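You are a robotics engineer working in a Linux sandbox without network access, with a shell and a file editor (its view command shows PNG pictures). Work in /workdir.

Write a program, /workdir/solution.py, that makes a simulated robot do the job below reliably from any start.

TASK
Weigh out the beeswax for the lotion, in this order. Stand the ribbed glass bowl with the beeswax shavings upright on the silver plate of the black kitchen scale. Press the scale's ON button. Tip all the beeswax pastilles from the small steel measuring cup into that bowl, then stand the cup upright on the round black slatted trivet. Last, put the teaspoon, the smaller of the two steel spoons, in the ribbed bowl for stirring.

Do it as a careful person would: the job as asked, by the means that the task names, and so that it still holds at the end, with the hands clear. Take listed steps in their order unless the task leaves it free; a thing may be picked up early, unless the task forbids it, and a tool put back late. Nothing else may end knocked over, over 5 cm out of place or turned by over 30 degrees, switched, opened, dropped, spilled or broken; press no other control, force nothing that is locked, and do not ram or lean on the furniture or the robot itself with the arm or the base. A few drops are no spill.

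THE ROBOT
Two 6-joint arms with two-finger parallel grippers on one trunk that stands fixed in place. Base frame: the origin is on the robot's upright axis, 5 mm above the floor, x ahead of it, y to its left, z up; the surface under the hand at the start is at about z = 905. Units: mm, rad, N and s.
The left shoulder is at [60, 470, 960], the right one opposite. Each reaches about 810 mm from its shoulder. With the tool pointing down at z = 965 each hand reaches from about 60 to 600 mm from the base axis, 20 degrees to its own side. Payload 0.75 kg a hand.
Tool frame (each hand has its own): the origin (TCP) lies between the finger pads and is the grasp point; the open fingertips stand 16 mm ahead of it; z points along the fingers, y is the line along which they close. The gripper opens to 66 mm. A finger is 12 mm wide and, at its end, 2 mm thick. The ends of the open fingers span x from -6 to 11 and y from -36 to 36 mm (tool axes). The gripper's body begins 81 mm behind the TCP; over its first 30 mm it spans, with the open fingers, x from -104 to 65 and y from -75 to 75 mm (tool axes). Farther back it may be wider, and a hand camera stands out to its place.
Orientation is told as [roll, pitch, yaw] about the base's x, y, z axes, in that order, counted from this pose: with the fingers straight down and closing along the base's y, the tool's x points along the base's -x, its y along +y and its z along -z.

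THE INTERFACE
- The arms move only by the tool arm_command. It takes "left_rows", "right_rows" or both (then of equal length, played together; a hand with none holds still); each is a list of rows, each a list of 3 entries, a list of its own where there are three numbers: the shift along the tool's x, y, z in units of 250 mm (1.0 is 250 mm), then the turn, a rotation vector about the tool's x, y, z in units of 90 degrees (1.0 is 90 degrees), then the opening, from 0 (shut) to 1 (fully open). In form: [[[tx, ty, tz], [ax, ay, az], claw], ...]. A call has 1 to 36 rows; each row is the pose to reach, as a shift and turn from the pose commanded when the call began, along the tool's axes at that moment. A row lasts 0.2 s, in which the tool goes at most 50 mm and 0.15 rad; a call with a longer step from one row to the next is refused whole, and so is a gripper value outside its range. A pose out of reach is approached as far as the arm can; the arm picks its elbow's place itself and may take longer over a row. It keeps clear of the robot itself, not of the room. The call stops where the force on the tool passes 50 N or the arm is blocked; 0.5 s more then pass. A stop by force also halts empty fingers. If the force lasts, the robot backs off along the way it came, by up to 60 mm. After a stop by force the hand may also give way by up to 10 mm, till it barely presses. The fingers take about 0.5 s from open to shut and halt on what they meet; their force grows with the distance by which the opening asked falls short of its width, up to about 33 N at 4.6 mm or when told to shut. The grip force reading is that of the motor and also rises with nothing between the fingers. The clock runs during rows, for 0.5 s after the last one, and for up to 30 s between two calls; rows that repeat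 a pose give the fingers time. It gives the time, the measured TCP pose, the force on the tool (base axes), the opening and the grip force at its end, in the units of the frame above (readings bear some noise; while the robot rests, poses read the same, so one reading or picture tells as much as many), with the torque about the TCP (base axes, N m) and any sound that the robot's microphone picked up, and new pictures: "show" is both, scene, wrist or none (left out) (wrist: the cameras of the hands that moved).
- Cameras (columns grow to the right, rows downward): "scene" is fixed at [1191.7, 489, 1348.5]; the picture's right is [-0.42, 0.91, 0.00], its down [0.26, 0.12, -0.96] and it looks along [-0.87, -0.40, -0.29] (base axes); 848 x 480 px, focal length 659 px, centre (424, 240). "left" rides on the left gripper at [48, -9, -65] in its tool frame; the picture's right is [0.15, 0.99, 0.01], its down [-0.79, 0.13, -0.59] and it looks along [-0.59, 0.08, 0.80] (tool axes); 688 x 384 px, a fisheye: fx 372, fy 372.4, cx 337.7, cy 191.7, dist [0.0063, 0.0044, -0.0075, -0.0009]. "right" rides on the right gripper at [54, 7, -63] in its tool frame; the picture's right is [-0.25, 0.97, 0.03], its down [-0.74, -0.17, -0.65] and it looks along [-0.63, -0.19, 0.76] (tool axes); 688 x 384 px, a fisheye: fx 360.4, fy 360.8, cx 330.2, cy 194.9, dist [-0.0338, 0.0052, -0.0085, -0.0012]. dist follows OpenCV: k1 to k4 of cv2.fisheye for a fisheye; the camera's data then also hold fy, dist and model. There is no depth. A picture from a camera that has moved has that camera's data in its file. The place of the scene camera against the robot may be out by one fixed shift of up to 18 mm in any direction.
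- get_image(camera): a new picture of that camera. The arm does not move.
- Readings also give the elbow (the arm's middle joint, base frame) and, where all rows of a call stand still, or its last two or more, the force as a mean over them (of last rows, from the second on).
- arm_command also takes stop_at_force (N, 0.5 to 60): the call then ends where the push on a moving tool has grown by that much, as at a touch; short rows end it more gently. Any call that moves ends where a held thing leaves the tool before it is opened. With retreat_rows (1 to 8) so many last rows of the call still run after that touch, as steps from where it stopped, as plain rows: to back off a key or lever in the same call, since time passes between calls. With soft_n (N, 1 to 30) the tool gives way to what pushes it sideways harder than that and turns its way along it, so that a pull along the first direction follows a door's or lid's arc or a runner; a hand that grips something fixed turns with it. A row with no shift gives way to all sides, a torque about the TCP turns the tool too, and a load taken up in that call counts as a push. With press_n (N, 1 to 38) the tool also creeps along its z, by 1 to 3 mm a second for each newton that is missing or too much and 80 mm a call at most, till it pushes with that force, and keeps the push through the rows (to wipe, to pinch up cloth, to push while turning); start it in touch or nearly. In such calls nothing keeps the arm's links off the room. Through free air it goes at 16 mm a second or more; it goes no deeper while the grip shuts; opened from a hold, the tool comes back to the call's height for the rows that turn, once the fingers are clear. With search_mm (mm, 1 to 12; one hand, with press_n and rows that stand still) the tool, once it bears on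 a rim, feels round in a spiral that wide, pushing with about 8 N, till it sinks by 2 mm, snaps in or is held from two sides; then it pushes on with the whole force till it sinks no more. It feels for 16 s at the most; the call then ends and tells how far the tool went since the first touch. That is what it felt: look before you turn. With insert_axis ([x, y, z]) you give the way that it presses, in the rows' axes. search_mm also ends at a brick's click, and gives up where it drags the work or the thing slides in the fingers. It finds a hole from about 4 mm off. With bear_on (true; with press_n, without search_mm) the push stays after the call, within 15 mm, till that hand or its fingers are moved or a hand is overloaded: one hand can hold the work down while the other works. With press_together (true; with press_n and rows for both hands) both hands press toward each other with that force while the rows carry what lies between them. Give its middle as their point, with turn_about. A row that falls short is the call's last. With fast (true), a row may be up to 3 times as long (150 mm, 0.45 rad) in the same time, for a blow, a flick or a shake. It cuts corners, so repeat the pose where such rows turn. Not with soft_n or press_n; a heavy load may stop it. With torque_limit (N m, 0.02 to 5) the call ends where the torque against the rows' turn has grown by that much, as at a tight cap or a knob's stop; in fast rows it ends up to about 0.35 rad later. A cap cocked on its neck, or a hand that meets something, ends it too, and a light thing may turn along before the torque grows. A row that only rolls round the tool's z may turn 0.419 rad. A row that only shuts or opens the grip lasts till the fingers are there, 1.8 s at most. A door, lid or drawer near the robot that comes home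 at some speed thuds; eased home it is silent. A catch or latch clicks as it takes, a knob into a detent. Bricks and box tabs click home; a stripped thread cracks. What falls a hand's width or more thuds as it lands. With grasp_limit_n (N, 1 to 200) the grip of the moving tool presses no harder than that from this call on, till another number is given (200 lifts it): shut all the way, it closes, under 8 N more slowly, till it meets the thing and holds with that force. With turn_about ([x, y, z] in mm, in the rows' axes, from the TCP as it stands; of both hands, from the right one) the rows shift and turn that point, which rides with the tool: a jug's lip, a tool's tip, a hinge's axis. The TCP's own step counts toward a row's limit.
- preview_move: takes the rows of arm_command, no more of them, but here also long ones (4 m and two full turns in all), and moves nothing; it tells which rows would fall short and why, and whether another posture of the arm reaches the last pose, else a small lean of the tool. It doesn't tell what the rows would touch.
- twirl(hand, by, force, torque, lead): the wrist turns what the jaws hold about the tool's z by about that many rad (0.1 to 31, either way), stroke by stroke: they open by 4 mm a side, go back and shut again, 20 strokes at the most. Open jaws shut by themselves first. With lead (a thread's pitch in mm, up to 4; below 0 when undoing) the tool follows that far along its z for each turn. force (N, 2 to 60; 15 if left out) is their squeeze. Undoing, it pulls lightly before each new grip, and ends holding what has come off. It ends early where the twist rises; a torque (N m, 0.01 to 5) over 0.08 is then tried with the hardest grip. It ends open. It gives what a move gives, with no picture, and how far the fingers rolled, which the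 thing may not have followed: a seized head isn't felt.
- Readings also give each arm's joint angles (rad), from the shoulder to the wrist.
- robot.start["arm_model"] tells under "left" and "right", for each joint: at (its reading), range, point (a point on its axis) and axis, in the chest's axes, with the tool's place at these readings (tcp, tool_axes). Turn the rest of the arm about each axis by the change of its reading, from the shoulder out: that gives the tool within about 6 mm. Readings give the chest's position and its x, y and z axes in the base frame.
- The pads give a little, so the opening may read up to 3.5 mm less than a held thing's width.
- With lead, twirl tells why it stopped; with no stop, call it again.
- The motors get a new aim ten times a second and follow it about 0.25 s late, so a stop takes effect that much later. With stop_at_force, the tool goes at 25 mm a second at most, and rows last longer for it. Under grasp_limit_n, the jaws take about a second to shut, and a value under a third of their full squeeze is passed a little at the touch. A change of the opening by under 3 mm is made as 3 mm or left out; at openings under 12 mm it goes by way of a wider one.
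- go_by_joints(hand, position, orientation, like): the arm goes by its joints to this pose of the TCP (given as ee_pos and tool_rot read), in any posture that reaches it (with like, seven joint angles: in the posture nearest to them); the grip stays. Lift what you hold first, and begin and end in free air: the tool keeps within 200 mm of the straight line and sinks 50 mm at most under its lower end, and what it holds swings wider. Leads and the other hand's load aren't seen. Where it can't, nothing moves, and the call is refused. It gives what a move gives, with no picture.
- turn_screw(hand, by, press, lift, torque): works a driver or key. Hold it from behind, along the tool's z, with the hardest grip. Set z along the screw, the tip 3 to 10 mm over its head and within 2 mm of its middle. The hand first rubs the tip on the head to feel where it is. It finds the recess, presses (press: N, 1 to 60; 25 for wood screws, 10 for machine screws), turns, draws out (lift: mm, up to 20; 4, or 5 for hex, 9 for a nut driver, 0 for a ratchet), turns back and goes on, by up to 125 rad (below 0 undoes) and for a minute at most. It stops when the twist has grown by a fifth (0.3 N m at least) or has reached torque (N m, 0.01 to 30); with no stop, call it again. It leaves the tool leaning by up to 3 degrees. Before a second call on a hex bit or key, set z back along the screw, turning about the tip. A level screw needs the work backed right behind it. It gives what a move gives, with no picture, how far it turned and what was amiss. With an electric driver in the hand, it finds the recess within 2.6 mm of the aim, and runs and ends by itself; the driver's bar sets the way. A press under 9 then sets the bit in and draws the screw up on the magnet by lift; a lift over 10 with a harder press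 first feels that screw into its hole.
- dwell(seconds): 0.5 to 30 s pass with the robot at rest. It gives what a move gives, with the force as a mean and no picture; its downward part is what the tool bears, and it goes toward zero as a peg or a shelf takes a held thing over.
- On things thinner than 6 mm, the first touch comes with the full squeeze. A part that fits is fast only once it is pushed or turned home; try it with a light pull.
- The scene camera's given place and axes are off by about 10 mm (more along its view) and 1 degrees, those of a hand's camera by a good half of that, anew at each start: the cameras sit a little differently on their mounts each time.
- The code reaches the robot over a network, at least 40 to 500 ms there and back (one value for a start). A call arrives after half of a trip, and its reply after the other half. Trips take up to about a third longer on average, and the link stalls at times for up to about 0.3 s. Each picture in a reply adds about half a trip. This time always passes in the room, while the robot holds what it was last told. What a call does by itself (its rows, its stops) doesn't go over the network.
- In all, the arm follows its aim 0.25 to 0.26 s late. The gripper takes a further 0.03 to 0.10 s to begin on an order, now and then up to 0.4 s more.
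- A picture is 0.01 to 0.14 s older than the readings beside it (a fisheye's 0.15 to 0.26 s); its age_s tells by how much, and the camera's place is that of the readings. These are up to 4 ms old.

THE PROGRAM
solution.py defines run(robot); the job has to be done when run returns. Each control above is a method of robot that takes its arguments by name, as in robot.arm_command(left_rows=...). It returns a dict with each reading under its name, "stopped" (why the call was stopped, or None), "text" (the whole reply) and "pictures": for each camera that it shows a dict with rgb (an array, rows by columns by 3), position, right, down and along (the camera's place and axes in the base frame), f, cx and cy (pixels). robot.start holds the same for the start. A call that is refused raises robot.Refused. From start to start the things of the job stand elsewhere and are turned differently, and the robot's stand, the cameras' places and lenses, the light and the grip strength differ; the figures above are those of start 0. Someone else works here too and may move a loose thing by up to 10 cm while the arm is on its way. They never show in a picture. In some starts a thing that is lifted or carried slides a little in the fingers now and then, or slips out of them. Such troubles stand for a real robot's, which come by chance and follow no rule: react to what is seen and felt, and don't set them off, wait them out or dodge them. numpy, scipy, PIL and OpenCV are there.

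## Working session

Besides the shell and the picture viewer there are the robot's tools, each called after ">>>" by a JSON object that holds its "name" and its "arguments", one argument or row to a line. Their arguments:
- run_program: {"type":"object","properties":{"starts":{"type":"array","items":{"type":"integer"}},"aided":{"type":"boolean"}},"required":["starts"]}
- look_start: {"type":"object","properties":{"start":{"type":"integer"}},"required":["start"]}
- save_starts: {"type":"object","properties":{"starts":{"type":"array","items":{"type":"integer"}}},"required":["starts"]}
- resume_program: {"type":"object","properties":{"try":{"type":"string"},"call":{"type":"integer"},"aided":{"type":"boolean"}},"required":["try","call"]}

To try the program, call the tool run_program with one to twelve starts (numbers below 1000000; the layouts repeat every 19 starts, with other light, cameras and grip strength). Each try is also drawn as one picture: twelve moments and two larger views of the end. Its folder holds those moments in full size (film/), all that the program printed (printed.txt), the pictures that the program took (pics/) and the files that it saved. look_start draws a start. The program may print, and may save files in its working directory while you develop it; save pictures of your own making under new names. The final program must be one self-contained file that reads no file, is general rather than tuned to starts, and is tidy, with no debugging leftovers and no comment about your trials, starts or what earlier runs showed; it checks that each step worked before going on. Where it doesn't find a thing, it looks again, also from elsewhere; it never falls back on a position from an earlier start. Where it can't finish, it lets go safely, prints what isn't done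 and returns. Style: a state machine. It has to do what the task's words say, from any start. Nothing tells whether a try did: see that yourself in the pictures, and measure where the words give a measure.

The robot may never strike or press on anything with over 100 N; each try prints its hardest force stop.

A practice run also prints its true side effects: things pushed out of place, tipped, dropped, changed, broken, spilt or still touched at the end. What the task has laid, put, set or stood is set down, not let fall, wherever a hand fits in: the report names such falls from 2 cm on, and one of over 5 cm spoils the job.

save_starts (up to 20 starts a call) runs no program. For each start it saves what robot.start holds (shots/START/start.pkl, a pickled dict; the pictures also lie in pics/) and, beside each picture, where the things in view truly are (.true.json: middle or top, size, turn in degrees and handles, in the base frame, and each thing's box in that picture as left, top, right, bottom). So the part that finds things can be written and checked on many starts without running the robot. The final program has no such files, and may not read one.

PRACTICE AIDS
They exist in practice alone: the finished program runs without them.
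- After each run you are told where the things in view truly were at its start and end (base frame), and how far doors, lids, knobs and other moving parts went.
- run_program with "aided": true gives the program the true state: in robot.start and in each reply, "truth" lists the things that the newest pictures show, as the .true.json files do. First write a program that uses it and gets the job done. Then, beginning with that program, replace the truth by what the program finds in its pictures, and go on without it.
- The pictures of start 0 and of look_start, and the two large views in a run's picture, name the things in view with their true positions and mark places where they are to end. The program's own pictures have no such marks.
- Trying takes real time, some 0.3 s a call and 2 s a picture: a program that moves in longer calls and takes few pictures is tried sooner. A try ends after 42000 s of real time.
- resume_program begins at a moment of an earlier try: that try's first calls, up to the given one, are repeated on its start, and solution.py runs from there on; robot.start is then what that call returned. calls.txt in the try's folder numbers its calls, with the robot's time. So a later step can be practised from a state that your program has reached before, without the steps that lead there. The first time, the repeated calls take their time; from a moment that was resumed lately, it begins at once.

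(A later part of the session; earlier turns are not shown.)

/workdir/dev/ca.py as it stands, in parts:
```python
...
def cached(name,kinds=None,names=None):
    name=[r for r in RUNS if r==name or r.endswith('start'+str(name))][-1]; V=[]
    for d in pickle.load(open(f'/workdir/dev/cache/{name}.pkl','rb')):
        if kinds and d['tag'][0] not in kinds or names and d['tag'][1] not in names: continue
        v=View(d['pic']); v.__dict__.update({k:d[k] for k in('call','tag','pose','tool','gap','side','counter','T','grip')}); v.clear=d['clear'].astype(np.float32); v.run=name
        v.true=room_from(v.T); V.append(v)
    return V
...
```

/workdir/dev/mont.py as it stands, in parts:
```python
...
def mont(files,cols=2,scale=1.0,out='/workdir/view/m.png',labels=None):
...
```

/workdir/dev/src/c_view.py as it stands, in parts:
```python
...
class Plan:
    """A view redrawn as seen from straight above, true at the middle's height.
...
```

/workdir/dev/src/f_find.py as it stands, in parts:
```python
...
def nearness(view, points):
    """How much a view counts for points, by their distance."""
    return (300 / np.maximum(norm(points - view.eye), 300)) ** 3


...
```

```bash
cd /workdir/dev && cat src/f_find.py aid_eyes.py aid.py wrap.py build_aided.sh
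```

```text
# ------------------------------------------------------------------- finding

EDGE, DARK, YELLOW, PLAIN, BUSY, CLEAR = 0, 2, 3, 4, 5, 6  # layers of View.cues; edges take two


@dataclass
class Mark:
    """Points on a thing that show one cue; those of an edge have its directions too."""

    cue: int
    weight: float
    points: np.ndarray
    tangents: np.ndarray = field(default_factory=lambda: X)


def oval(weight, middle, radii, count=48):
    """The edge of a level oval, with as many points for each direction."""
    stretch, angles = np.r_[np.ones(2) * radii, 0], around(count)
    return Mark(EDGE, weight, middle + stretch * unit(stretch * heading(angles)), heading(angles + np.pi / 2))


def strip(weight, stations, count=14):
    """Both edges of a strip along x; a station is x, half the width and the height."""
    x = np.linspace(stations[0][0], stations[-1][0], count)
    points = np.stack([np.interp(x, np.transpose(stations)[0], part) for part in np.transpose(stations)], 1)
    points = np.array([points, points * [1, -1, 1]])
    return Mark(EDGE, weight, np.vstack(points), np.vstack(np.gradient(points, axis=1)))


def spoon_look(size):
    dish = SPOON_DISH
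    handle = strip(0.7, size * np.array([(-66, 3.3, 6), (-20, 1.8, 9), (8, 1, 9.5), (22, 1, 6)]))
    return [oval(1.0, size * dish, size * np.array([22.2, 14.5]), 24), handle,
            Mark(BUSY, 0.4, size * (dish + ring(11, 0, 10) * [1.5, 1, 1])),
            Mark(BUSY, 0.4, handle.points[::2] * [1, 0, 1]),
            Mark(PLAIN, 0.4, size * (dish + ring(24, 0, 12) * [1.35, 1, 1])),
            Mark(PLAIN, 0.4, size * np.transpose(grid(np.arange(-65, 20, 14), [-11, 11], [7])))]


CUP_LOOK = [oval(2.0, CUP.height * Z, CUP.rim), strip(0.7, [(46, 7.6, 51), (80, 7.8, 51), (116, 10, 50.5)])]
LOOKS = {
    "bowl": [oval(2.0, 87.7 * Z, 69.7, 72), Mark(YELLOW, 0.7, ring(16, 25, 8)),
             Mark(EDGE, 0.3, ring(60, 50, 36), ring(0.35, 1, 36))],
    "plain bowl": [oval(1.0, 67 * Z, 61.5, 72)],
    "cup": CUP_LOOK,
    "full cup": CUP_LOOK + [Mark(YELLOW, 0.7, ring(20, CUP.height, 12))],
    "scale": [oval(1.0, 0 * Z, PLATE_RADIUS), oval(1.0, SCALE_MIDDLE * X - 4 * Z, SCALE_RADIUS - 0.5),
              oval(0.2, ON_BUTTON, 8.5, 12), oval(0.2, ON_BUTTON * [1, -1, 1], 8.5, 12),
              Mark(EDGE, 0.5, DISPLAY + np.transpose(grid([-12, 12], np.arange(-24, 25, 6), [0])), Y),
              Mark(DARK, 0.3, ring(82, -3, 24) + SCALE_MIDDLE * X)],
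    "trivet": [oval(1.0, 0 * Z, TRIVET_RADIUS - 1), oval(0.5, 0 * Z, 81.5),
               Mark(EDGE, 1.0, np.vstack([ring(30, 0, 12), ring(58, 0, 24)])),
               Mark(DARK, 0.7, np.vstack([ring(40, 0, 12), ring(80, 0, 24)]))],
    "teaspoon": spoon_look(1.0),
    "big spoon": spoon_look(BIG_SPOON)}


def blend(look, scores):
    """The geometric mean of the marks' scores, so that none can be missing."""
    logs = sum(mark.weight * np.log(np.maximum(score, -0.05) + 0.1) for mark, score in zip(look, scores))
    return np.exp(logs / sum(mark.weight for mark in look)) - 0.1


def nearness(view, points):
    """How much a view counts for points, by their distance."""
    return (300 / np.maximum(norm(points - view.eye), 300)) ** 3


def overlay(views, middle, reach, cell):
    """The cues of all views in one plan, layer by layer."""
    total, seen = 0, 0.15
    for view in views:
        plan = Plan(view, middle, reach, cell)
        trust = (plan.clear * nearness(view, plan.points))[..., None]
        tones = cv2.remap(view.tones, plan.pixels, None, cv2.INTER_LINEAR)
        total, seen = total + trust * np.dstack([edge_field(plan.gray), tones]), seen + trust
    return np.moveaxis(blur((total / seen).astype(np.float32), 0.7), 2, 0)


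def search(views, look, middle, reach, count):
    """The likeliest poses of a thing that stands at the middle's height."""
    cell, margin = 2.5, 56
    heights = [7.3 * round(mark.points[:, 2].mean() / 7.3) for mark in look]
    plans = {height: np.pad(overlay(views, middle + height * Z, reach, cell), [(0,), (margin,), (margin,)])
             for height in set(heights)}
    rows, columns = np.subtract(plans[heights[0]].shape[1:], 2 * margin)

    def fit(mark, plan, yaw):
        cells = np.rint(carry(turn("z", yaw), mark.points) / cell).astype(int) + margin
        twice = 2 * (bearing(mark.tangents) + yaw) * np.ones(len(cells))
        total = 0
        for (column, row, _), angle in zip(cells, twice.astype(np.float32)):
            part = plan[mark.cue:, row:row + rows, column:column + columns]
            total = total + (part[0] * np.cos(angle) + part[1] * np.sin(angle) if mark.cue == EDGE else part[0])
        return total / len(cells)

    is_round = all(norm(mark.points.mean(0) * LEVEL) < 1 for mark in look) and look is not LOOKS["trivet"]
    yaws = around(1 if is_round else 72)
    scores = np.array([blend(look, [fit(mark, plans[height], yaw) for mark, height in zip(look, heights)])
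                       for yaw in yaws])
    best, poses = scores.max(0), []
    for _ in range(count):
        row, column = np.unravel_index(best.argmax(), best.shape)
        place = middle + cell * np.array([column - columns // 2, row - rows // 2, 0])
        poses.append(shift(place) @ turn("z", yaws[scores[:, row, column].argmax()]))
        cv2.circle(best, (int(column), int(row)), 14, -1, -1)
    return poses


def likeness(views, look, poses, sigma=1.2):
    """How well the views agree with a thing at each of these poses, at most 1."""
    scores = []
    for mark in look:
        points, ahead = carry(poses, mark.points), carry(poses, mark.points + unit(mark.tangents))
        total, seen = 0.015, 0.15
        for view in views:
            pixels = view.pixels(points)
            cues = cv2.remap(view.cues(sigma), pixels.astype(np.float32), None, cv2.INTER_LINEAR)
            shown = cues[..., mark.cue]
            if mark.cue == EDGE:
                twice = 2 * bearing(view.pixels(ahead) - pixels)
                shown = shown * np.cos(twice) + cues[..., EDGE + 1] * np.sin(twice)
            trust = nearness(view, place_of(poses[0]))
            total, seen = total + trust * shown.mean(1), seen + trust * cues[..., CLEAR].mean(1)
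        scores.append(total / seen)
    return blend(look, scores) * np.ones(len(poses))


def refine(views, look, pose, spread, pivot=np.zeros(3)):
    """The pose nearby that agrees best with the views, and its likeness.

    The spread tells how far the pose may be off: in shifts and in turns about
    the pivot, all in the thing's axes.
    """
    def moved(steps):
        steps = steps * spread
        return pose @ twist(pivot + steps[:, :3], steps[:, 3:]) @ shift(-pivot)

    views = [view for view in views if view.sees(carry(pose, look[0].points)).any()]
    random, best = np.random.default_rng(0), np.zeros((1, 6))
    for sigma, size in zip([5, 5, 2.5, 2.5, 2.5, 1.2, 1.2, 1.2, 1.2], 1.2 * 0.62 ** np.arange(9)):
        steps = np.vstack([best, best[np.arange(200) % len(best)] + size * random.normal(size=(200, 6))])
        steps *= spread > 0
        scores = likeness(views, look, moved(steps), sigma) - 0.005 * (steps ** 2).sum(1)
        best = steps[np.argsort(-scores)[:10]]
    return moved(best)[0], likeness(views, look, moved(best))[0]


def find(views, kind, middle, reach, count=3):
    """Poses at which a standing thing shows, with their likeness, the best first."""
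    found = []
    for start in search(views, LOOKS[kind], middle, reach, count):
        pose, score = refine(views, LOOKS[kind], start, np.array([5, 5, 2, 0, 0, 0.07]))
        if kind == "teaspoon":
            larger = pose @ shift((1 - BIG_SPOON) * SPOON_DISH * X)
            if refine(views, LOOKS["big spoon"], larger, np.array([9, 4, 2, 0, 0, 0.05]))[1] > score:
                continue
        found.append((pose, score))
    return sorted(found, key=lambda one: -one[1])


NAMES = dict(bowl='ribbed glass bowl', cup='measuring cup', teaspoon='teaspoon', scale='scale plate_top', trivet='trivet_top')
FOCUS = dict(bowl=70 * Z, cup=45 * Z + 20 * X, teaspoon=5 * Z, scale=-25 * X, trivet=0 * Z)
class Eyes:
    def __init__(s, robot, arms, room): s.robot, s.arms, s.room, s.cal, s.busy = robot, arms, room, Calibration(arms), None
    def park(s, arm): arm.travel(tool_pose(arm.shoulder + [240, 0, 230], 0, 0), s.room.counter + 180)
    def move(s, arm, pose):
        if s.busy not in (None, arm): s.park(s.busy)
        s.busy = arm; arm.opening = MAX_GAP; arm.travel(pose, s.room.counter + 170)
    def snap(s, arm, tag, name=None):
        arm.play([], hold=1); v = View(s.robot.get_image(camera=arm.side)['pictures'][arm.side], arm); n = len(REC.log) - 1
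        REC.log[-1][1]['tag'] = (tag, name)
        if tag != 'survey': s.robot.get_image(camera='scene')
        if name: print(n, arm.side, tag, name, 'gap', arm.gap, 'slant', (np.arccos(-arm.pose[2, 2]) / DEG).round(), [TRUTH[NAMES[name]].get(k) for k in ('centre', 'top', 'tilt', 'yaw') if k in TRUTH[NAMES[name]]])
        return v
    def true(s, name): return shift((s.cal.counter - TRUTH['scale plate_top']['top'][2] + PLATE_HEIGHT) * Z) @ room_from(TRUTH).poses[name]
    def survey(s):
        allv = []
        for arm in s.arms:
            inw = -np.sign(arm.shoulder[1]); views = [View(s.robot.start['pictures'][arm.side], arm)]
            for az, r, h, tilt, roll in ((-20, 290, 270, 5, 0), (-5, 390, 215, 8, 10), (25, 390, 215, 8, -25), (50, 420, 200, 10, -20), (60, 260, 250, 15, 10), (30, 260, 280, 5, 10)):
                az = az * DEG * inw
                s.move(arm, tool_pose(arm.shoulder + r * heading(az) + h * Z, az, tilt * DEG, -roll * DEG * inw)); views.append(s.snap(arm, 'survey'))
            s.cal.find_fingers(views); allv += views
        for v in allv: s.cal.add(v)
        s.cal.solve((30, 8, 2, 1)); s.room.counter = s.cal.counter; room_from(TRUTH, s.room)
        print('counter', s.cal.counter, TRUTH['teaspoon']['foot_top_z'], np.median(np.abs(s.cal.misfit(s.cal.values))))
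    def look(s, arm, point, tag, name, d=235, wish=-Z):
        arm = arm or min(s.arms, key=lambda a: norm(a.shoulder - point))
        s.move(arm, cheapest(look_options(arm, s.room, point, d, wish), 'to look')); s.cal.add(s.snap(arm, tag, name)); s.cal.solve(); s.room.counter = s.cal.counter
    def locate(s, name, arm=None):
        s.look(arm, place_of(s.room.poses[name] @ shift(FOCUS[name])), 'locate', name); s.room.poses[name] = s.true(name)
    def locate_pair(s, name, support):
        s.look(s.busy, place_of(s.room.poses[support]) + 30 * Z, 'pair', name, 260, -Z + .25 * s.room.poses['scale'][:3, 0] * (name == 'bowl'))
        for n in (name, support): s.room.poses[n] = s.true(n)
        print('   offset', place_of(s.room.poses[name] - s.room.poses[support]))
    def confirm(s, name, arm):
        s.snap(arm, 'confirm', name); old = s.room.poses[name]; new = s.true(name)
        if name == 'bowl': new[:3, :3] = old[:3, :3]
        s.room.poses[name] = new
        if norm(place_of(new - old)) > 12: raise Retry(f'the {name} has been moved')
    def grip_on(s, name, arm, grip):
        s.snap(arm, 'held', name); REC.log[-2][1]['grip'] = grip
        c = dict(bowl=45 * Z, cup=26 * Z + 43.5 * X, teaspoon=7 * Z)[name]
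        now = arm.pose @ inverse(grip) @ shift(c); t = s.true(name) @ shift(c)
        print('   in hand', place_of(t - now).round(1), (wrap(bearing(t[:3, 0]) - bearing(now[:3, 0])) / DEG).round())
        new = shift(place_of(t)) @ turn('z', bearing(t[:3, 0]) - bearing(now[:3, 0])) @ shift(-place_of(now)) @ now @ shift(-c)
        return inverse(new) @ arm.pose
    def scale_is_on(s, arm):
        sc = s.room.poses['scale']; s.look(arm, place_of(sc @ shift(DISPLAY)), 'display', 'scale', 210, .5 * sc[:3, 0] - Z); s.room.poses['scale'] = s.true('scale')
        return any('click' in str(r.get('heard')) for _, _, r in REC.log)
    def cup_is_empty(s): return True
    def spoon_is_in_bowl(s):
        s.look(s.busy, place_of(s.room.poses['bowl']) + 60 * Z, 'spoon_in', 'teaspoon'); s.scale_is_on(s.busy); return True
def room_from(T, room=None):
    """Development only: fill a Room from the truth."""
    z = T['scale plate_top']['top'][2] - PLATE_HEIGHT
    room = room or Room(z)
    def P(n, dz=0, dyaw=0):
        t = T[n]; return shift(np.array(t.get('centre', t.get('top'))) + dz * Z) @ turn('z', (t['yaw'] + dyaw) * DEG)
    room.poses = dict(bowl=P('ribbed glass bowl', -45), scale=P('scale plate_top', 0, 90), cup=P('measuring cup', -26) @ shift(-43.5 * X), trivet=P('trivet_top'), teaspoon=P('teaspoon', -7))
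    room.others = []
    b = place_of(room.poses['bowl'])
    for n, d in (('coconut oil bowl', (-105, -85)), ('shea butter bowl', (30, -147))):
        c = T[n]['centre'][:2] if n in T else b[:2] + d
        room.others.append((c[0], c[1], z + 69, 63.5, 0.3))
    return room


# ---- development wrapper
import sys as _sys, pickle as _pickle, traceback as _tb, time as _time
np.set_printoptions(precision=2, suppress=True, linewidth=220)
TRUTH = {}
class _Rec:
    def __init__(s, robot):
        s._r = robot; s.start = robot.start; s.Refused = robot.Refused; s.log = [('start', {}, robot.start)]; s._t(robot.start)
        for c in ('scene', 'left', 'right'):
            if c not in s.start['pictures']:
                r = robot.get_image(camera=c); s.start['pictures'].update(r['pictures']); s._t(r)
    def _t(s, r):
        for t in r.get('truth') or []:
            n = t['name'] + ('_top' if 'top' in t else ''); o = TRUTH.get(n); TRUTH[n] = t
            if o and 'centre' in t and 'centre' in o and norm(np.subtract(o['centre'], t['centre'])) > 4 and not any(w in n for w in ('beeswax', 'pastille', 'shaving')): print('   MOVED', len(s.log) - 1, n, o['centre'], t['centre'])
    def __getattr__(s, n):
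        f = getattr(s._r, n)
        def g(**k):
            try: r = f(**k)
            except s.Refused as e:
                s.log.append((n, k, {'refused': str(e)})); print('   REFUSED', n, e); raise
            s.log.append((n, k, r)); s._t(r)
            if r.get('stopped'): print('   STOPPED call', len(s.log) - 1, r['stopped'])
            for l in r.get('text', '').splitlines():
                if 'sound' in l or 'heard' in l: print('   call', len(s.log) - 1, l)
            return r
        return g
_run = run
def run(robot):
    out = _sys.stdout; _sys.stdout = open('log.txt', 'w', buffering=1); rec = _Rec(robot); globals()['REC'] = rec
    try: _run(rec)
    except Exception: _tb.print_exc(file=_sys.stdout)
    finally:
        print('cpu', round(_time.process_time()))
        _pickle.dump(rec.log, open('log.pkl', 'wb')); _sys.stdout.close(); _sys.stdout = out
        print(''.join(l[:150] for l in open('log.txt').readlines()[-2:]))
cd /workdir; cat dev/src/[a-e]*.py dev/src/g_*.py dev/aid.py dev/aid_eyes.py dev/src/i_*.py dev/wrap.py > solution.py
```

```bash
cd /workdir/dev && cat src/g_plan.py src/i_job.py
```

```text
# ------------------------------------------------------------------ planning
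# A grip is the tool's pose in the frame of the thing that it holds. Planning
# rates many grips and goals at once and takes the cheapest.

NO_WAY = 1000.0  # cost of a pose that is out of reach or runs into something
NEW_GRIP = 3.0  # cost of setting a thing down to take it anew
HOVER = 45.0  # height over a grip from which the fingers come down
EASY_REACH = {"bowl": 650, "cup": 635, "teaspoon": 520}  # from the shoulder
POUR_TILT = 125 * DEG
SPOON_SLOPE = 27 * DEG
FIRM_SLANT, FAR_SLANT = 40 * DEG, 60 * DEG  # a cup creeps in fingers that slant more than the first


def cheapest(options, what):
    """The best of rated options."""
    choices, costs = options
    if costs.min() >= NO_WAY:
        raise Retry(f"there is no way {what}")
    return choices[costs.argmin()]


def short_of(value, wanted, least):
    """No cost at the wanted value, 1 at the least one, too much below that."""
    return (np.maximum(wanted - value, 0) / (wanted - least)) ** 2 + NO_WAY * (value < least)


def strain(arm, tools, load=0.0):
    """Cost of tool poses for an arm: for a straight elbow, a load far out and joints near their limits."""
    q = arm.solve(tools)
    slack = np.minimum(q - arm.low, arm.high - q)
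    moment = load * norm((place_of(tools) - arm.shoulder) * LEVEL)  # kg mm
    return (3 * short_of(slack[..., 2], 0.6, 0.08 + 0.6 * load) + 12 * short_of(-moment, -222, -252)
            + short_of(slack[..., [0, 1, 4, 5]].min(-1), 0.3, 0.06)
            + short_of(-np.abs(q[..., 3]), -1.3, -2.2) + 0.03 * q[..., 5] ** 2)


def crowding(room, tools, gap, without=()):
    """Cost of tool poses for nearness to things, known or not."""
    points = carry(tools, hand_points(gap))
    body = points[..., -len(GRIPPER):, 2].min(-1) - room.counter
    return 3 * short_of(room.clearance(points, without), 25, -2) + short_of(body, 85, 8)


def lifted(arm, poses, height, draw=0.2):
    """Poses raised by a height and drawn in so far that the arm need not stretch."""
    inward = unit((arm.shoulder - place_of(poses)) * LEVEL)
    return shift(height * (Z + draw * inward)) @ poses


def rim_grips(vessel, most_slant):
    """Grips on a vessel's wall, the fingers slanting along it, and their costs."""
    azimuth, slant, side = grid(around(36), np.arange(0, most_slant + DEG, 5 * DEG), [1, -1])
    spread = np.tan(slant + 11.5 * DEG)
    depth = np.minimum(vessel.depth, vessel.chord / spread)[:, None]
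    chord = depth * spread[:, None]
    radius = vessel.wall - chord ** 2 / (20 * vessel.wall)
    grips = (turn("z", azimuth) @ shift(radius * X + vessel.height * Z) @ turn("y", vessel.lean)
             @ turn("z", side * np.pi / 2) @ shift(0.28 * chord * X - depth * Z)
             @ turn("y", np.pi - slant) @ shift(-TIP))
    costs = (slant / (40 * DEG)) ** 3
    if vessel is CUP:  # the outer finger has to miss the handle
        from_handle = np.abs(wrap(side * azimuth - 0.4 * slant)) - 0.4 * slant
        costs += short_of(from_handle, 65 * DEG, 42 * DEG) + 1.5 * (slant > FIRM_SLANT - DEG)
    return grips, costs


def spoon_grips():
    """Grips across the teaspoon's handle with the very fingertips, and their costs."""
    along, slant, sway, side = grid([-20, -10, 0], np.arange(-10, 41, 10) * DEG,
                                    np.arange(-10, 11, 5) * DEG, [0, np.pi])
    tip = along[:, None] * X + (1.5 + 5 * np.abs(np.sin(slant)) + 10 * np.abs(sway))[:, None] * Z
    grips = shift(tip) @ turn("z", side) @ turn("x", sway) @ turn("y", np.pi - slant) @ shift(-TIP)
    return grips, (slant / (25 * DEG)) ** 2 + (sway / (7 * DEG)) ** 2 + (along / 20 + 0.5) ** 2


def stand_cost(arm, room, name, poses, grips):
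    """Cost of taking or leaving a thing at poses with grips."""
    tools = poses @ grips
    return (np.maximum(strain(arm, tools, MASS[name]), strain(arm, lifted(arm, tools, HOVER), MASS[name]))
            + crowding(room, tools, JAW[name], [name]))


def stand_options(arm, room, name, support, grip):
    """Poses of a vessel on a support, turned all ways, and their costs."""
    poses = room.poses[support] @ turn("z", around(36))
    spin = np.abs(wrap(bearing(poses[:, :3, 0]) - bearing(room.poses[name][:3, 0])))
    free = room.clearance(carry(poses, SHAPES[name]), [name, support])
    return poses, stand_cost(arm, room, name, poses, grip) + 0.2 * spin + short_of(free, 25, -10)


def pour_poses(arm, bowl, grip, way, tilt):
    """Poses of the cup as it tilts over the bowl.

    A way is the lip's bearing from the handle, the bearing toward which the cup
    tips, and how far the lip moves up and toward the hand to give the hand room.
    """
    lip, direction, leeway = np.moveaxis(way, -1, 0)
    fingers = (turn("z", direction) @ turn("y", POUR_TILT) @ turn("z", -lip) @ grip)[..., :3, 2]
    inward = unit((arm.shoulder - place_of(bowl)) * LEVEL)
    upright = np.maximum(np.cos(tilt), 0)[..., None]
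    spout = (place_of(bowl) + (BOWL.height + 16 + CUP.height * upright) * Z + 60 * upright ** 2 * inward
             - 16 * heading(direction) + leeway[..., None] * (0.5 * Z - unit(fingers * LEVEL)))
    return (shift(spout) @ turn("z", direction) @ turn("y", tilt)
            @ shift([-CUP.rim, 0, -CUP.height]) @ turn("z", -lip))


def pour_options(arm, room, grip):
    """Ways to pour with a grip, and their costs."""
    from_fingers, direction, leeway = grid(np.arange(80, 281, 20) * DEG, around(24), [0, 13, 26])
    lip = wrap(bearing(place_of(grip)) + from_fingers)
    ways = np.stack([lip, direction, leeway], 1)
    cups = pour_poses(arm, room.poses["bowl"], grip, ways[:, None], np.linspace(0, POUR_TILT, 8))
    swing = np.abs(np.diff(arm.solve(cups @ grip), axis=1)).max((1, 2))
    costs = (strain(arm, cups @ grip, MASS["cup"]).max(1) + short_of(np.abs(lip), 90 * DEG, 55 * DEG)
             + short_of(-swing, -0.3, -0.8) + (leeway / 20) ** 2)
    good = costs < NO_WAY
    free = room.clearance(carry(cups[good], SHAPES["cup"]), ["cup"]).min(1)
    costs[good] += crowding(room, cups[good] @ grip, 6, ["cup"]).max(1) + short_of(free, 15, 8)
    return ways, costs


def spoon_options(arm, room, grip):
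    """Poses of the teaspoon leaning in the bowl, and their costs."""
    poses = (shift(place_of(room.poses["bowl"])) @ turn("z", around(36)) @ shift([-22, 0, 63])
             @ turn("y", SPOON_SLOPE))
    tools = poses @ grip
    free = room.clearance(carry(tools, GRIPPER), ["teaspoon"])
    return poses, (np.maximum(strain(arm, tools), strain(arm, lifted(arm, tools, 65)))
                   + 3 * short_of(free, 25, 5))


def onward_cost(arm, room, name, target, grip):
    """Cost of the best way to bring a thing to its target in this grip."""
    if target != "bowl":
        return stand_options(arm, room, name, target, grip)[1].min()
    if name == "cup":
        to_trivet = onward_cost(arm, room, name, "trivet", grip)
        return pour_options(arm, room, grip)[1].min() + min(to_trivet, NEW_GRIP)
    return spoon_options(arm, room, grip)[1].min()


def grips_for(name, most_slant):
    return spoon_grips() if name == "teaspoon" else rim_grips(VESSELS[name], most_slant)


def choose_grip(arms, room, name, target):
    """The arm and the grip with which to take a thing to its target, and the cost."""
    grips, liking = grips_for(name, FIRM_SLANT if target == "bowl" else FAR_SLANT)
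    best = (None, None, NO_WAY)
    for arm in arms:
        costs = liking + stand_cost(arm, room, name, room.poses[name], grips)
        for index in np.argsort(costs)[:60]:
            if costs[index] >= best[2]:
                break
            total = costs[index] + onward_cost(arm, room, name, target, grips[index])
            if total < best[2]:
                best = (arm, grips[index], total)
    return best


def choose_relay(arms, room, name, target):
    """Arm, grip and goal for shifting a thing to where it is better to take, and the cost there."""
    grips, liking = grips_for(name, FAR_SLANT)
    start = room.poses[name]
    direction, distance, spin = grid(around(24), [30, 55, 80, 110, 150], np.arange(-60, 61, 30) * DEG)
    moves = distance[:, None] * heading(direction)
    spots = shift(moves + (room.counter - start[2, 3]) * Z) @ start @ turn("z", spin)
    free = room.clearance(carry(spots, SHAPES[name]), [name])
    effort = distance / 80 + spin ** 2 + 2 * short_of(free, 40, 8) + NO_WAY * ~room.is_bare(spots, name)
    best = (None, None, None, NO_WAY)
    for taker in arms:
        rough = effort + np.maximum(norm(place_of(spots) - taker.shoulder) - EASY_REACH[name], 0) / 12
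        for index in np.argsort(rough)[:10]:
            trial = replace(room, poses={**room.poses, name: spots[index]})
            later = effort[index] + choose_grip([taker], trial, name, target)[2]
            for arm in arms if later < best[3] else ():
                costs = liking + np.maximum(*[stand_cost(arm, room, name, pose, grips)
                                              for pose in (start, spots[index])])
                if costs.min() < NO_WAY and later + 0.1 * costs.min() < best[3]:
                    best = (arm, grips[costs.argmin()], spots[index], later + 0.1 * costs.min())
    return best


def carry_options(arm, room, name, grip, goal):
    """Level ways for a held thing from over its place to over its goal, and their costs."""
    ends = np.array([arm.target @ inverse(grip), goal])
    yaws, heights = bearing(ends[:, :3, 0]), ends[:, 2, 3]
    tilts = turn("z", -yaws) @ shift(-place_of(ends)) @ ends
    short = wrap(yaws[1] - yaws[0])
    shape = np.vstack([SHAPES[name], carry(grip, hand_points(6))])
    ways, costs = [], []
    for spin, rise, draw in zip(*grid([short, short - np.copysign(2 * np.pi, short)],
                                      np.arange(0, 141, 10), [0.2, 0.5, 1.0])):
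        first = place_of(lifted(arm, ends[0], heights.max() + rise - heights[0], draw))
        last = place_of(lifted(arm, ends[1], heights.max() + rise - heights[1]))
        t = np.r_[0, eased(max(norm(last - first), 200 * abs(spin), 200 * norm(rotvec_between(*tilts))) / 18)]
        ways.append(shift(first + t[:, None] * (last - first)) @ turn("z", yaws[0] + t * spin) @ between(*tilts, t))
        poses = np.vstack([between(ends[0], ways[-1][0], [0.25, 0.5, 0.75]), ways[-1]])
        swing = np.abs(np.diff(arm.solve(poses @ grip), axis=0)).max()
        costs.append(strain(arm, poses @ grip, MASS[name] / 2).max() + short_of(-swing, -0.3, -0.8)
                     + rise / 8 + abs(spin) + draw)
        if costs[-1] < NO_WAY:
            leaving = np.maximum(28 - 0.4 * norm(place_of(poses - ends[0]) * LEVEL), 0)
            costs[-1] += 6 * short_of((room.clearance(carry(poses, shape), [name]) + leaving).min(), 30, 10)
    return ways, np.array(costs)


def press_options(arm, room):
    """Tool poses with the shut fingertips on the ON button, and their costs."""
    button = place_of(room.poses["scale"] @ shift(ON_BUTTON))
    azimuth, tilt, roll = grid(around(24), np.arange(15, 46, 5) * DEG, np.arange(-90, 91, 30) * DEG)
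    tools = tool_pose(button, azimuth, tilt, roll) @ shift(-TIP - 3 * X)
    return tools, (np.maximum(strain(arm, tools), strain(arm, tools @ shift(-70 * Z)))
                   + crowding(room, shift(12 * Z) @ tools, 0, ["scale"]) + tilt ** 2 + 0.5 * roll ** 2)


def look_options(arm, room, point, distance, wish):
    """Tool poses that show a point between the open fingers, and their costs."""
    eye = place_of(arm.bracket @ arm.mount)
    sight = unit(TIP + 8 * X - eye)
    swerve, tilt, roll = grid(np.arange(-90, 91, 15) * DEG, np.arange(-30, 51, 5) * DEG,
                              np.arange(-60, 61, 30) * DEG)
    tools = (tool_pose(point, bearing(point - arm.shoulder) + swerve, tilt, roll)
             @ shift(-eye - distance * sight))
    free = room.clearance(carry(tools, hand_points(MAX_GAP)))
    return tools, (0.3 * strain(arm, tools) + short_of(free, 50, 20)
                   + 8 * norm(tools[:, :3, :3] @ sight - unit(wish)) ** 2)


# ------------------------------------------------------------------- the job

class State(Enum):
    SURVEY = auto()
    TAKE_BOWL = auto()
    STAND_BOWL = auto()
    CHECK_BOWL = auto()
    SWITCH_ON = auto()
    TAKE_CUP = auto()
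    POUR = auto()
    TAKE_EMPTY_CUP = auto()
    STAND_CUP = auto()
    CHECK_CUP = auto()
    TAKE_TEASPOON = auto()
    LAY_TEASPOON = auto()
    CHECK_TEASPOON = auto()
    DONE = auto()


# The states that begin with a thing in the hand, and the states that take it.
TAKE_FOR = {State.STAND_BOWL: State.TAKE_BOWL, State.POUR: State.TAKE_CUP,
            State.STAND_CUP: State.TAKE_EMPTY_CUP, State.LAY_TEASPOON: State.TAKE_TEASPOON}
# Each part of the task, with the state that confirms it.
PARTS = ((State.CHECK_BOWL, "standing the ribbed bowl on the scale"),
         (State.SWITCH_ON, "switching the scale on"),
         (State.CHECK_CUP, "tipping the pastilles into the bowl and standing the cup on the trivet"),
         (State.CHECK_TEASPOON, "putting the teaspoon in the bowl"))
MOST_VISITS = 6  # to any one state
HELD_GAP = (0.6, 14.0)  # openings that tell of a wall or a handle between the shut fingers


@dataclass
class Hold:
    arm: Arm
    name: str
    grip: np.ndarray
    origin: np.ndarray  # the pose from which the thing was taken


class Job:
    """The state machine: each state is a method that returns the next state."""

    def __init__(self, robot):
        self.troubles = (Retry, robot.Refused)
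        self.arms = [Arm(robot, side) for side in SIDES]
        self.room = Room()
        self.eyes = Eyes(robot, self.arms, self.room)
        self.hold = None

    def run(self):
        state, visits = State.SURVEY, Counter()
        while state is not State.DONE and visits[state] < MOST_VISITS:
            visits[state] += 1
            try:
                state = getattr(self, state.name.lower())()
            except self.troubles as trouble:
                print(f"{state.name}: {trouble}")
                state = self.recover(state)
        self.withdraw()
        undone = [part for check, part in PARTS if check.value >= state.value]
        print("Not done: " + "; ".join(undone) if undone else "The job is done.")

    def recover(self, state):
        """Repeat the state, or take the thing anew if it has left the fingers."""
        if self.hold and self.hold.arm.gap < HELD_GAP[0]:
            with suppress(*self.troubles):
                self.let_go()
        return state if self.hold else TAKE_FOR.get(state, state)

    def withdraw(self):
        """Put back what is still held, and take both hands clear."""
        for step in (self.put_back, self.set_down_here):
            with suppress(*self.troubles):
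                step()
        for arm in self.arms:
            with suppress(*self.troubles):
                self.eyes.park(arm)

    # States

    def survey(self):
        self.eyes.survey()
        return State.TAKE_BOWL

    def take_bowl(self):
        self.take("bowl", "scale")
        return State.STAND_BOWL

    def stand_bowl(self):
        self.stand_on("scale")
        return State.CHECK_BOWL

    def check_bowl(self):
        if not self.stands_on("bowl", "scale", 11):
            return State.TAKE_BOWL
        return State.SWITCH_ON

    def switch_on(self):
        arm = min(self.arms, key=lambda one: press_options(one, self.room)[1].min())
        if self.eyes.scale_is_on(arm):
            return State.TAKE_CUP
        press = cheapest(press_options(arm, self.room), "to the ON button")
        press = self.approach(arm, "scale", inverse(self.room.poses["scale"]) @ press)
        arm.set_opening(0)
        arm.line(shift(12 * Z) @ press, step=10)
        arm.settle()
        for depth in np.arange(-6, 17, 2):
            arm.line(shift(-depth * Z) @ press, step=3)
            if "click" in arm.heard or arm.lag > 9:
                break
        arm.line(shift(-1.5 * Z) @ arm.target, step=3)
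        arm.line(shift(14 * Z) @ press, step=7)
        arm.line(arm.target @ shift(-50 * Z))
        return State.SWITCH_ON

    def take_cup(self):
        self.eyes.locate("trivet")
        self.take("cup", "bowl")
        return State.POUR

    def pour(self):
        arm, grip = self.hold.arm, self.hold.grip
        way = cheapest(pour_options(arm, self.room, grip), "to pour")
        self.convey(pour_poses(arm, self.room.poses["bowl"], grip, way, np.zeros(())))
        tilts = np.r_[0:80 * DEG:5 * DEG, 80 * DEG:POUR_TILT:2 * DEG]
        shakes = POUR_TILT - np.array([0, 0, 0, 0, 5, 0, 5, 0, 5, 0, 0, 0, 0]) * DEG
        cups = pour_poses(arm, self.room.poses["bowl"], grip, way, np.r_[tilts, shakes, POUR_TILT:0:24j])
        arm.follow(cups @ self.hold.grip)
        if onward_cost(arm, self.room, "cup", "trivet", self.hold.grip) < NO_WAY:
            return State.STAND_CUP
        return State.TAKE_EMPTY_CUP

    def take_empty_cup(self):
        self.take("cup", "trivet")
        return State.STAND_CUP

    def stand_cup(self):
        self.stand_on("trivet")
        return State.CHECK_CUP

    def check_cup(self):
        stands = self.stands_on("cup", "trivet", 24)
        if not self.eyes.cup_is_empty():
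            return State.TAKE_CUP
        return State.TAKE_TEASPOON if stands else State.TAKE_EMPTY_CUP

    def take_teaspoon(self):
        self.take("teaspoon", "bowl")
        return State.LAY_TEASPOON

    def lay_teaspoon(self):
        arm = self.hold.arm
        goal = cheapest(spoon_options(arm, self.room, self.hold.grip), "into the bowl")
        arm.travel(lifted(arm, goal, 65) @ self.hold.grip, self.room.counter + 160)
        self.check_hold()
        self.set_down(goal, margin=14)
        return State.CHECK_TEASPOON

    def check_teaspoon(self):
        return State.DONE if self.eyes.spoon_is_in_bowl() else State.TAKE_TEASPOON

    # Handling

    def take(self, name, target):
        """Pick a thing up, after shifting it to a better place if need be."""
        self.put_back()
        for shifts_left in (2, 1, 0):
            self.eyes.locate(name, choose_grip(self.arms, self.room, name, target)[0])
            arm, grip, cost = choose_grip(self.arms, self.room, name, target)
            if cost < 6 or not shifts_left:
                break
            mover, hold, spot, cost_there = choose_relay(self.arms, self.room, name, target)
            if cost_there + 1.5 > cost:
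                break
            self.grasp(mover, name, hold)
            self.convey(shift(10 * Z) @ spot)
            self.set_down(spot)
        if arm is None:
            raise Retry(f"there is no way to take the {name}")
        self.eyes.locate(target, arm)
        self.grasp(arm, name, grip)

    def approach(self, arm, name, grip):
        """Look at a thing from just short of a grip; gives the tool's pose in that grip."""
        self.eyes.move(arm, lifted(arm, self.room.poses[name] @ grip @ shift(-60 * Z), 12))
        arm.come_to_rest()
        self.eyes.confirm(name, arm)
        return self.room.poses[name] @ grip

    def grasp(self, arm, name, grip):
        tool = self.approach(arm, name, grip)
        arm.line(lifted(arm, tool, 36), opening=JAW[name])
        arm.come_to_rest()
        arm.line(tool, step=7)
        blocked = arm.lag > 7
        if not blocked:
            arm.settle(rounds=2)
            arm.set_opening(12)
            arm.set_opening(0)
        if blocked or not HELD_GAP[0] < arm.gap < HELD_GAP[1]:
            arm.set_opening(JAW[name])
            arm.line(lifted(arm, tool, HOVER), step=10)
            raise Retry(f"the fingers missed the {name}")
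        self.hold = Hold(arm, name, grip, self.room.poses[name])
        arm.load = MASS[name]
        arm.line(lifted(arm, tool, 22), step=6)
        self.check_hold()

    def check_hold(self):
        """See how the thing now sits in the fingers."""
        hold = self.hold
        if hold.arm.gap < HELD_GAP[0]:
            raise Retry(f"the {hold.name} has left the fingers")
        hold.grip = self.eyes.grip_on(hold.name, hold.arm, hold.grip)
        self.room.poses[hold.name] = hold.arm.pose @ inverse(hold.grip)

    def convey(self, goal):
        arm, grip = self.hold.arm, self.hold.grip
        poses = cheapest(carry_options(arm, self.room, self.hold.name, grip, goal), f"to carry the {self.hold.name}")
        arm.line(poses[0], step=14, grip=grip)
        arm.anchor()
        arm.come_to_rest()
        arm.follow(poses @ grip)
        arm.line(goal, step=14, grip=grip)
        self.check_hold()

    def set_down(self, goal, margin=6):
        """Lower the held thing by touch, within a margin of the goal's height, and let go."""
        arm, grip = self.hold.arm, self.hold.grip
        arm.line(shift((margin + 2) * Z) @ goal, step=8, grip=grip)
        arm.settle()
        for height in np.arange(margin - 2, -margin - 5, -3):
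            arm.line(shift(height * Z) @ goal, step=4, grip=grip)
            if arm.lag > 3:
                break
        self.let_go()

    def let_go(self):
        hold, self.hold = self.hold, None
        arm = hold.arm
        self.room.poses[hold.name] = arm.pose @ inverse(hold.grip)
        arm.load = 0.0
        arm.line(arm.target, opening=arm.gap + 7)
        arm.set_opening(0.8 * JAW[hold.name])
        arm.line(lifted(arm, arm.target, HOVER), step=9)

    def put_back(self):
        if self.hold:
            self.convey(shift(12 * Z) @ self.hold.origin)
            self.set_down(self.hold.origin)

    def set_down_here(self):
        if self.hold:
            here = self.hold.arm.target @ inverse(self.hold.grip)
            half = (here[2, 3] - self.room.counter) / 2
            self.set_down(shift(-half * Z) @ here, margin=half)

    def stand_on(self, support):
        hold = self.hold
        self.check_hold()
        goal = cheapest(stand_options(hold.arm, self.room, hold.name, support, hold.grip), f"onto the {support}")
        self.convey(shift(16 * Z) @ goal)
        self.set_down(goal)

    def stands_on(self, name, support, tolerance):
        self.eyes.locate_pair(name, support)
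        offset = norm(place_of(self.room.poses[name] - self.room.poses[support]))
        if offset > tolerance:
            print(f"The {name} stands {offset:.0f} mm off the middle of the {support}.")
        return offset <= tolerance


def run(robot):
    Job(robot).run()
```

```bash
cd /workdir/dev && for f in ca.py mkcache.py rp.py p1.py p3.py p5.py p6.py p6s.py par.sh show2.py tc.py ed.py; do echo "## $f"; cat $f; done; ls cache; ls /workdir/runs | tail -15; ls /workdir/runs/015_* | head -20
```

```text
## ca.py
from rp import *
import time, rp
exec(open('/workdir/dev/aid.py').read())
RUNS=sorted(f.split('/')[-1][:-4] for f in glob.glob('/workdir/dev/cache/*.pkl'))
def cached(name,kinds=None,names=None):
    name=[r for r in RUNS if r==name or r.endswith('start'+str(name))][-1]; V=[]
    for d in pickle.load(open(f'/workdir/dev/cache/{name}.pkl','rb')):
        if kinds and d['tag'][0] not in kinds or names and d['tag'][1] not in names: continue
        v=View(d['pic']); v.__dict__.update({k:d[k] for k in('call','tag','pose','tool','gap','side','counter','T','grip')}); v.clear=d['clear'].astype(np.float32); v.run=name
        v.true=room_from(v.T); V.append(v)
    return V
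def draw(im,v,pts,col=(0,255,0)):
    for p in v.pixels(pts.reshape(-1,3)):
        if np.abs(p).max()<5000: cv2.circle(im,tuple(int(x) for x in (p*4).round()),4,col,-1,cv2.LINE_AA,2)
## mkcache.py
from rp import *
import os
for name in sys.argv[1:]:
    log,T0=load(name); T=dict(T0)
    arms={s:Arm(Fake(log),s) for s in SIDES}; cal=Calibration(list(arms.values()))
    sv={s:[View(log[0][2]['pictures'][s],arms[s])] for s in SIDES}; done=False; out=[]
    for s in SIDES: sv[s][0].meta=(0,log[0][2]['pictures'][s])
    def rec(v,i,p,tag,k={}):
        out.append(dict(call=i,tag=tag,pic={a:b for a,b in p.items()},pose=v.pose,tool=getattr(v,'tool',None),gap=getattr(v,'gap',None),side=v.arm.side if v.arm else None,clear=v.clear>0,counter=cal.counter,T=dict(T),grip=k.get('grip')))
    for i,(n,k,r) in enumerate(log):
        if 'left_ee_pos' in r: [a.read(r) for a in arms.values()]
        for t in r.get('truth') or []: T[t['name']+('_top' if 'top' in t else '')]=t
        if i==0 or k.get('camera')=='scene': rec(View(r['pictures']['scene']),i,r['pictures']['scene'],('scene',None))
        if 'tag' not in k: continue
        s=k['camera']; a=arms[s]; p=r['pictures'][s]
        if k['tag'][0]=='survey': sv[s].append(View(p,a)); sv[s][-1].meta=(i,p); continue
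        if not done:
            for x in SIDES: cal.find_fingers(sv[x])
            for x in SIDES: [cal.add(v) for v in sv[x]]
            cal.solve((30,8,2,1)); done=True
            for x in SIDES:
                for v in sv[x]: v.locate(); rec(v,*v.meta,('survey',None))
        a.load=MASS[k['tag'][1]] if k['tag'][0]=='held' else 0
        v=View(p,a)
        if k['tag'][0] not in('held','confirm'): cal.add(v); cal.solve(); v.locate()
        rec(v,i,p,k['tag'],k)
    pickle.dump(out,open(f'cache/{name}.pkl','wb')); print(name,len(out))
## rp.py
import pickle,glob,sys,time as _time
import numpy as np
np.set_printoptions(precision=2, suppress=True, linewidth=220)
from mont import mont
for _f in sorted(glob.glob('/workdir/dev/src/*.py')): exec(compile(open(_f).read(),_f,'exec'))
def load(name):
    log=pickle.load(open(glob.glob(f'/workdir/runs/{name}/log.pkl')[0],'rb')); T={}
    for _,_,r in log[::-1]:
        for t in r.get('truth') or []: T[t['name']+('_top' if 'top' in t else '')]=t
    return log,T
class Fake:
    def __init__(s,log): s.start=log[0][2]
def bgr(rgb,gain=None):
    g=gain or 200/np.percentile(rgb,90)
    return np.clip(rgb[...,::-1]*g,0,255).astype(np.uint8).copy()
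def views_of(log):
    arms={s:Arm(Fake(log),s) for s in SIDES}; V=[]
    for i,(n,k,r) in enumerate(log):
        if 'left_ee_pos' in r: [a.read(r) for a in arms.values()]
        for s,p in r.get('pictures',{}).items():
            v=View(p,arms.get(s)); v.call=i; V.append(v)
    return list(arms.values()),V
## p1.py
from ca import *
BASE=dict(bowl=0,cup=0,teaspoon=0,scale=PLATE_HEIGHT,trivet=TRIVET_HEIGHT)
def err(p,t): return np.r_[place_of(p-t),wrap(bearing(p[:3,0])-bearing(t[:3,0]))/DEG].round(1)
if __name__=='__main__':
    name=sys.argv[1]; ims=[];lab=[]
    for run in RUNS:
        for v in cached(run,['locate'],[name])[:1]:
            t=v.true.poses[name]; t0=time.time()
            C=[refine([v],name,p,STANDING) for p in search([v],name,place_of(t)*LEVEL+(v.counter+BASE[name])*Z,190,3)]
            C.sort(key=lambda c:-c[1]); print(run,v.call,err(C[0][0],t),[(round(float(c[1]),2),int(norm(place_of(c[0]-t)))) for c in C],'%.1fs'%(time.time()-t0))
            im=bgr(v.rgb); draw(im,v,carry(C[0][0],np.vstack(LOOKS[name])[:,:3])); c=v.pixels(carry(C[0][0],np.vstack(LOOKS[name])[:,:3])).mean(0).astype(int); r=int(sys.argv[2])
            ims.append(cv2.getRectSubPix(im,(2*r,2*r),(float(c[0]),float(c[1])))); lab.append(run[-2:])
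    mont(ims,4,170/r,labels=lab)
## p3.py
from p1 import *
for run in RUNS[int(sys.argv[1])::2]:
    V=cached(run,['survey']); out=[]; t0=time.time()
    for name in sys.argv[2:]:
        t=V[0].true.poses[name]
        C=find(V,'full cup' if name=='cup' else name,np.array([500,0,V[0].counter+BASE[name]]),(280,850),8)
        out.append(name[:4]+' '+' '.join('%.2f'%s+('!' if norm(place_of(p-t))<25 else '(%d,%d)'%tuple(p[:2,3])) for p,s in C[:3]))
    print(run[-2:],' | '.join(out),'%.0fs'%(time.time()-t0))
## p5.py
from p1 import *
for run in RUNS[int(sys.argv[1])::2]:
    V=cached(run,['survey']); out=[]
    for name in ('scale','trivet','bowl'):
        t=V[0].true.poses[name]
        for s in SIDES:
            W=[v for v in V if v.side==s]
            p,c=refine(W,LOOKS[name],search(W,LOOKS[name],place_of(t)*LEVEL+(V[0].counter+BASE[name])*Z,150,1)[0],STANDING)
            out.append('%s %s'%(s[0],err(p,t)[:3].round().astype(int)) if c>.35 else s[0]+' -')
    print(run[-2:],*['%-15s'%o for o in out])
## p6.py
from p1 import *
R={}
for run in RUNS[int(sys.argv[1])::2]:
    for v in cached(run,['locate','confirm','pair','display']):
        names=[v.tag[1]]+([dict(bowl='scale',cup='trivet')[v.tag[1]]] if v.tag[0]=='pair' else [])
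        for name in names:
            t=v.true.poses[name]; z=t[2,3]-v.true.counter+v.counter
            C=find([v],name,place_of(t)*LEVEL+z*Z,200,4)
            d=np.array([norm(place_of(c[0]-t)) for c in C]); s=np.array([c[1] for c in C])
            R.setdefault((name,v.tag[0]),[]).append((np.max(s*(d<22),initial=0),np.max(s*(d>=22),initial=0),run[-2:],v.call))
pickle.dump(R,open(f'/tmp/r{sys.argv[1]}.pkl','wb'))
## p6s.py
import pickle
A,B=[pickle.load(open(f'/tmp/r{i}.pkl','rb')) for i in (0,1)]
for k in sorted({*A,*B}):
    L=A.get(k,[])+B.get(k,[]); print(k,len(L),'low',['%.2f/%.2f %s:%d'%l for l in sorted(L)[:3]],'false',['%.2f/%.2f %s:%d'%l for l in sorted(L,key=lambda l:-l[1])[:2]])
## par.sh
s=$1; shift; (python $s 0 "$@" > /tmp/a.txt 2>&1 & python $s 1 "$@" > /tmp/b.txt 2>&1; wait); cat /tmp/a.txt /tmp/b.txt
## show2.py
import sys
from rp import *
cols=int(sys.argv[1]); sc=float(sys.argv[2]); ims=[];lab=[]; L={}
for a in sys.argv[3:]:
    if ':' in a: run,a=a.split(':')
    if run not in L: L={run:load(run)[0]}
    for s,p in L[run][int(a)][2]['pictures'].items():
        im=bgr(np.asarray(p['rgb'],np.float32)); ims.append(cv2.resize(im,(688,384)) if s=='scene' else im); lab.append(f'{run} {a} {s}')
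mont(ims,cols,sc,labels=lab)
## tc.py
from rp import *
log,T=load(sys.argv[1]); s=sys.argv[2]
for i in range(int(sys.argv[3]),int(sys.argv[4])):
    n,k,r=log[i]
    if n=='get_image': print(i,k); continue
    if 'refused' in r: print(i,r); continue
    print(i,n[:4],len(k.get(s+'_rows',[])),r[s+'_ee_pos'],np.delete(r[s+'_joint angles'],2).round(2),r[s+'_contact_force'],r[s+'_finger_gap'],(r['stopped'] or '')[:70],r.get('heard',''))
## ed.py
def sub(f,a,b):
    f='/workdir/dev/'+f; s=open(f).read(); assert s.count(a)==1,(f,a,s.count(a)); open(f,'w').write(s.replace(a,b))
def cut(f,a,z,b):
    f='/workdir/dev/'+f; s=open(f).read(); assert s.count(a)==1,(f,a,s.count(a)); i=s.index(a); j=s.index(z,i+1) if z else len(s); open(f,'w').write(s[:i]+b+s[j:])
014_start20.pkl
014_start27.pkl
014_start31.pkl
015_start19.pkl
015_start21.pkl
015_start22.pkl
015_start23.pkl
015_start24.pkl
015_start25.pkl
015_start26.pkl
015_start28.pkl
010_start0
011_start0
012_start0
013_start0
014_start20
014_start27
014_start31
015_start19
015_start21
015_start22
015_start23
015_start24
015_start25
015_start26
015_start28
/workdir/runs/015_start19:
calls.txt
film
film.png
log.pkl
log.txt
pics
printed.txt
solution.py

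/workdir/runs/015_start21:
calls.txt
film
film.png
log.pkl
log.txt
pics
printed.txt
solution.py
```

View /workdir/start0/pics/000_scene.png

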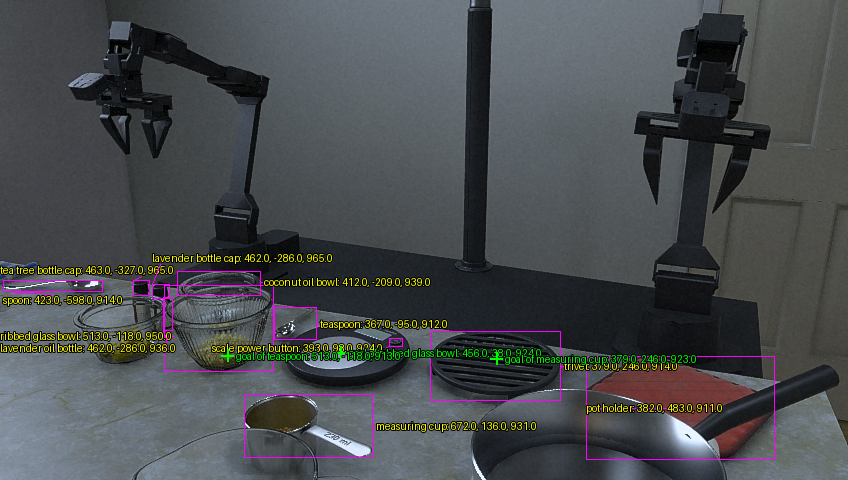

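```bash
cd /workdir/dev && cat mont.py && cat > q1.py <<'E'
from p1 import *
ims=[];lab=[]
for run in sys.argv[1:]:
    V=cached(run,['survey']); tot=0; w=1e-6
    for v in V:
        p=Plan(v,np.array([520,0,v.counter]),(360,900),2.0); t=(p.clear*nearness(v,p.points)**3)[...,None]
        tot=tot+t*p.rgb*150/np.percentile(v.rgb,70); w=w+t
    ims.append(np.ascontiguousarray(bgr(tot/w,1.2).transpose(1,0,2)[::-1,::-1])); lab.append(run)
mont(ims,2,1.0,labels=lab)
E
python q1.py 20 28 19 21 22 23
```

```text
import cv2,sys,numpy as np,os
def mont(files,cols=2,scale=1.0,out='/workdir/view/m.png',labels=None):
    ims=[]
    for i,f in enumerate(files):
        im=cv2.imread(f) if isinstance(f,str) else f.copy()
        if scale!=1: im=cv2.resize(im,None,fx=scale,fy=scale,interpolation=cv2.INTER_AREA if scale<1 else cv2.INTER_CUBIC)
        lab=labels[i] if labels else (os.path.basename(f)[:-4] if isinstance(f,str) else '')
        cv2.putText(im,lab,(4,14),0,0.45,(0,255,0),1)
        ims.append(im)
    h=max(i.shape[0] for i in ims); w=max(i.shape[1] for i in ims)
    rows=(len(ims)+cols-1)//cols
    M=np.zeros((h*rows,w*cols,3),np.uint8)
    for k,im in enumerate(ims): M[k//cols*h:k//cols*h+im.shape[0],k%cols*w:k%cols*w+im.shape[1]]=im
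    cv2.imwrite(out,M)
if __name__=='__main__':
    mont(sys.argv[3:],int(sys.argv[1]),float(sys.argv[2]))
```

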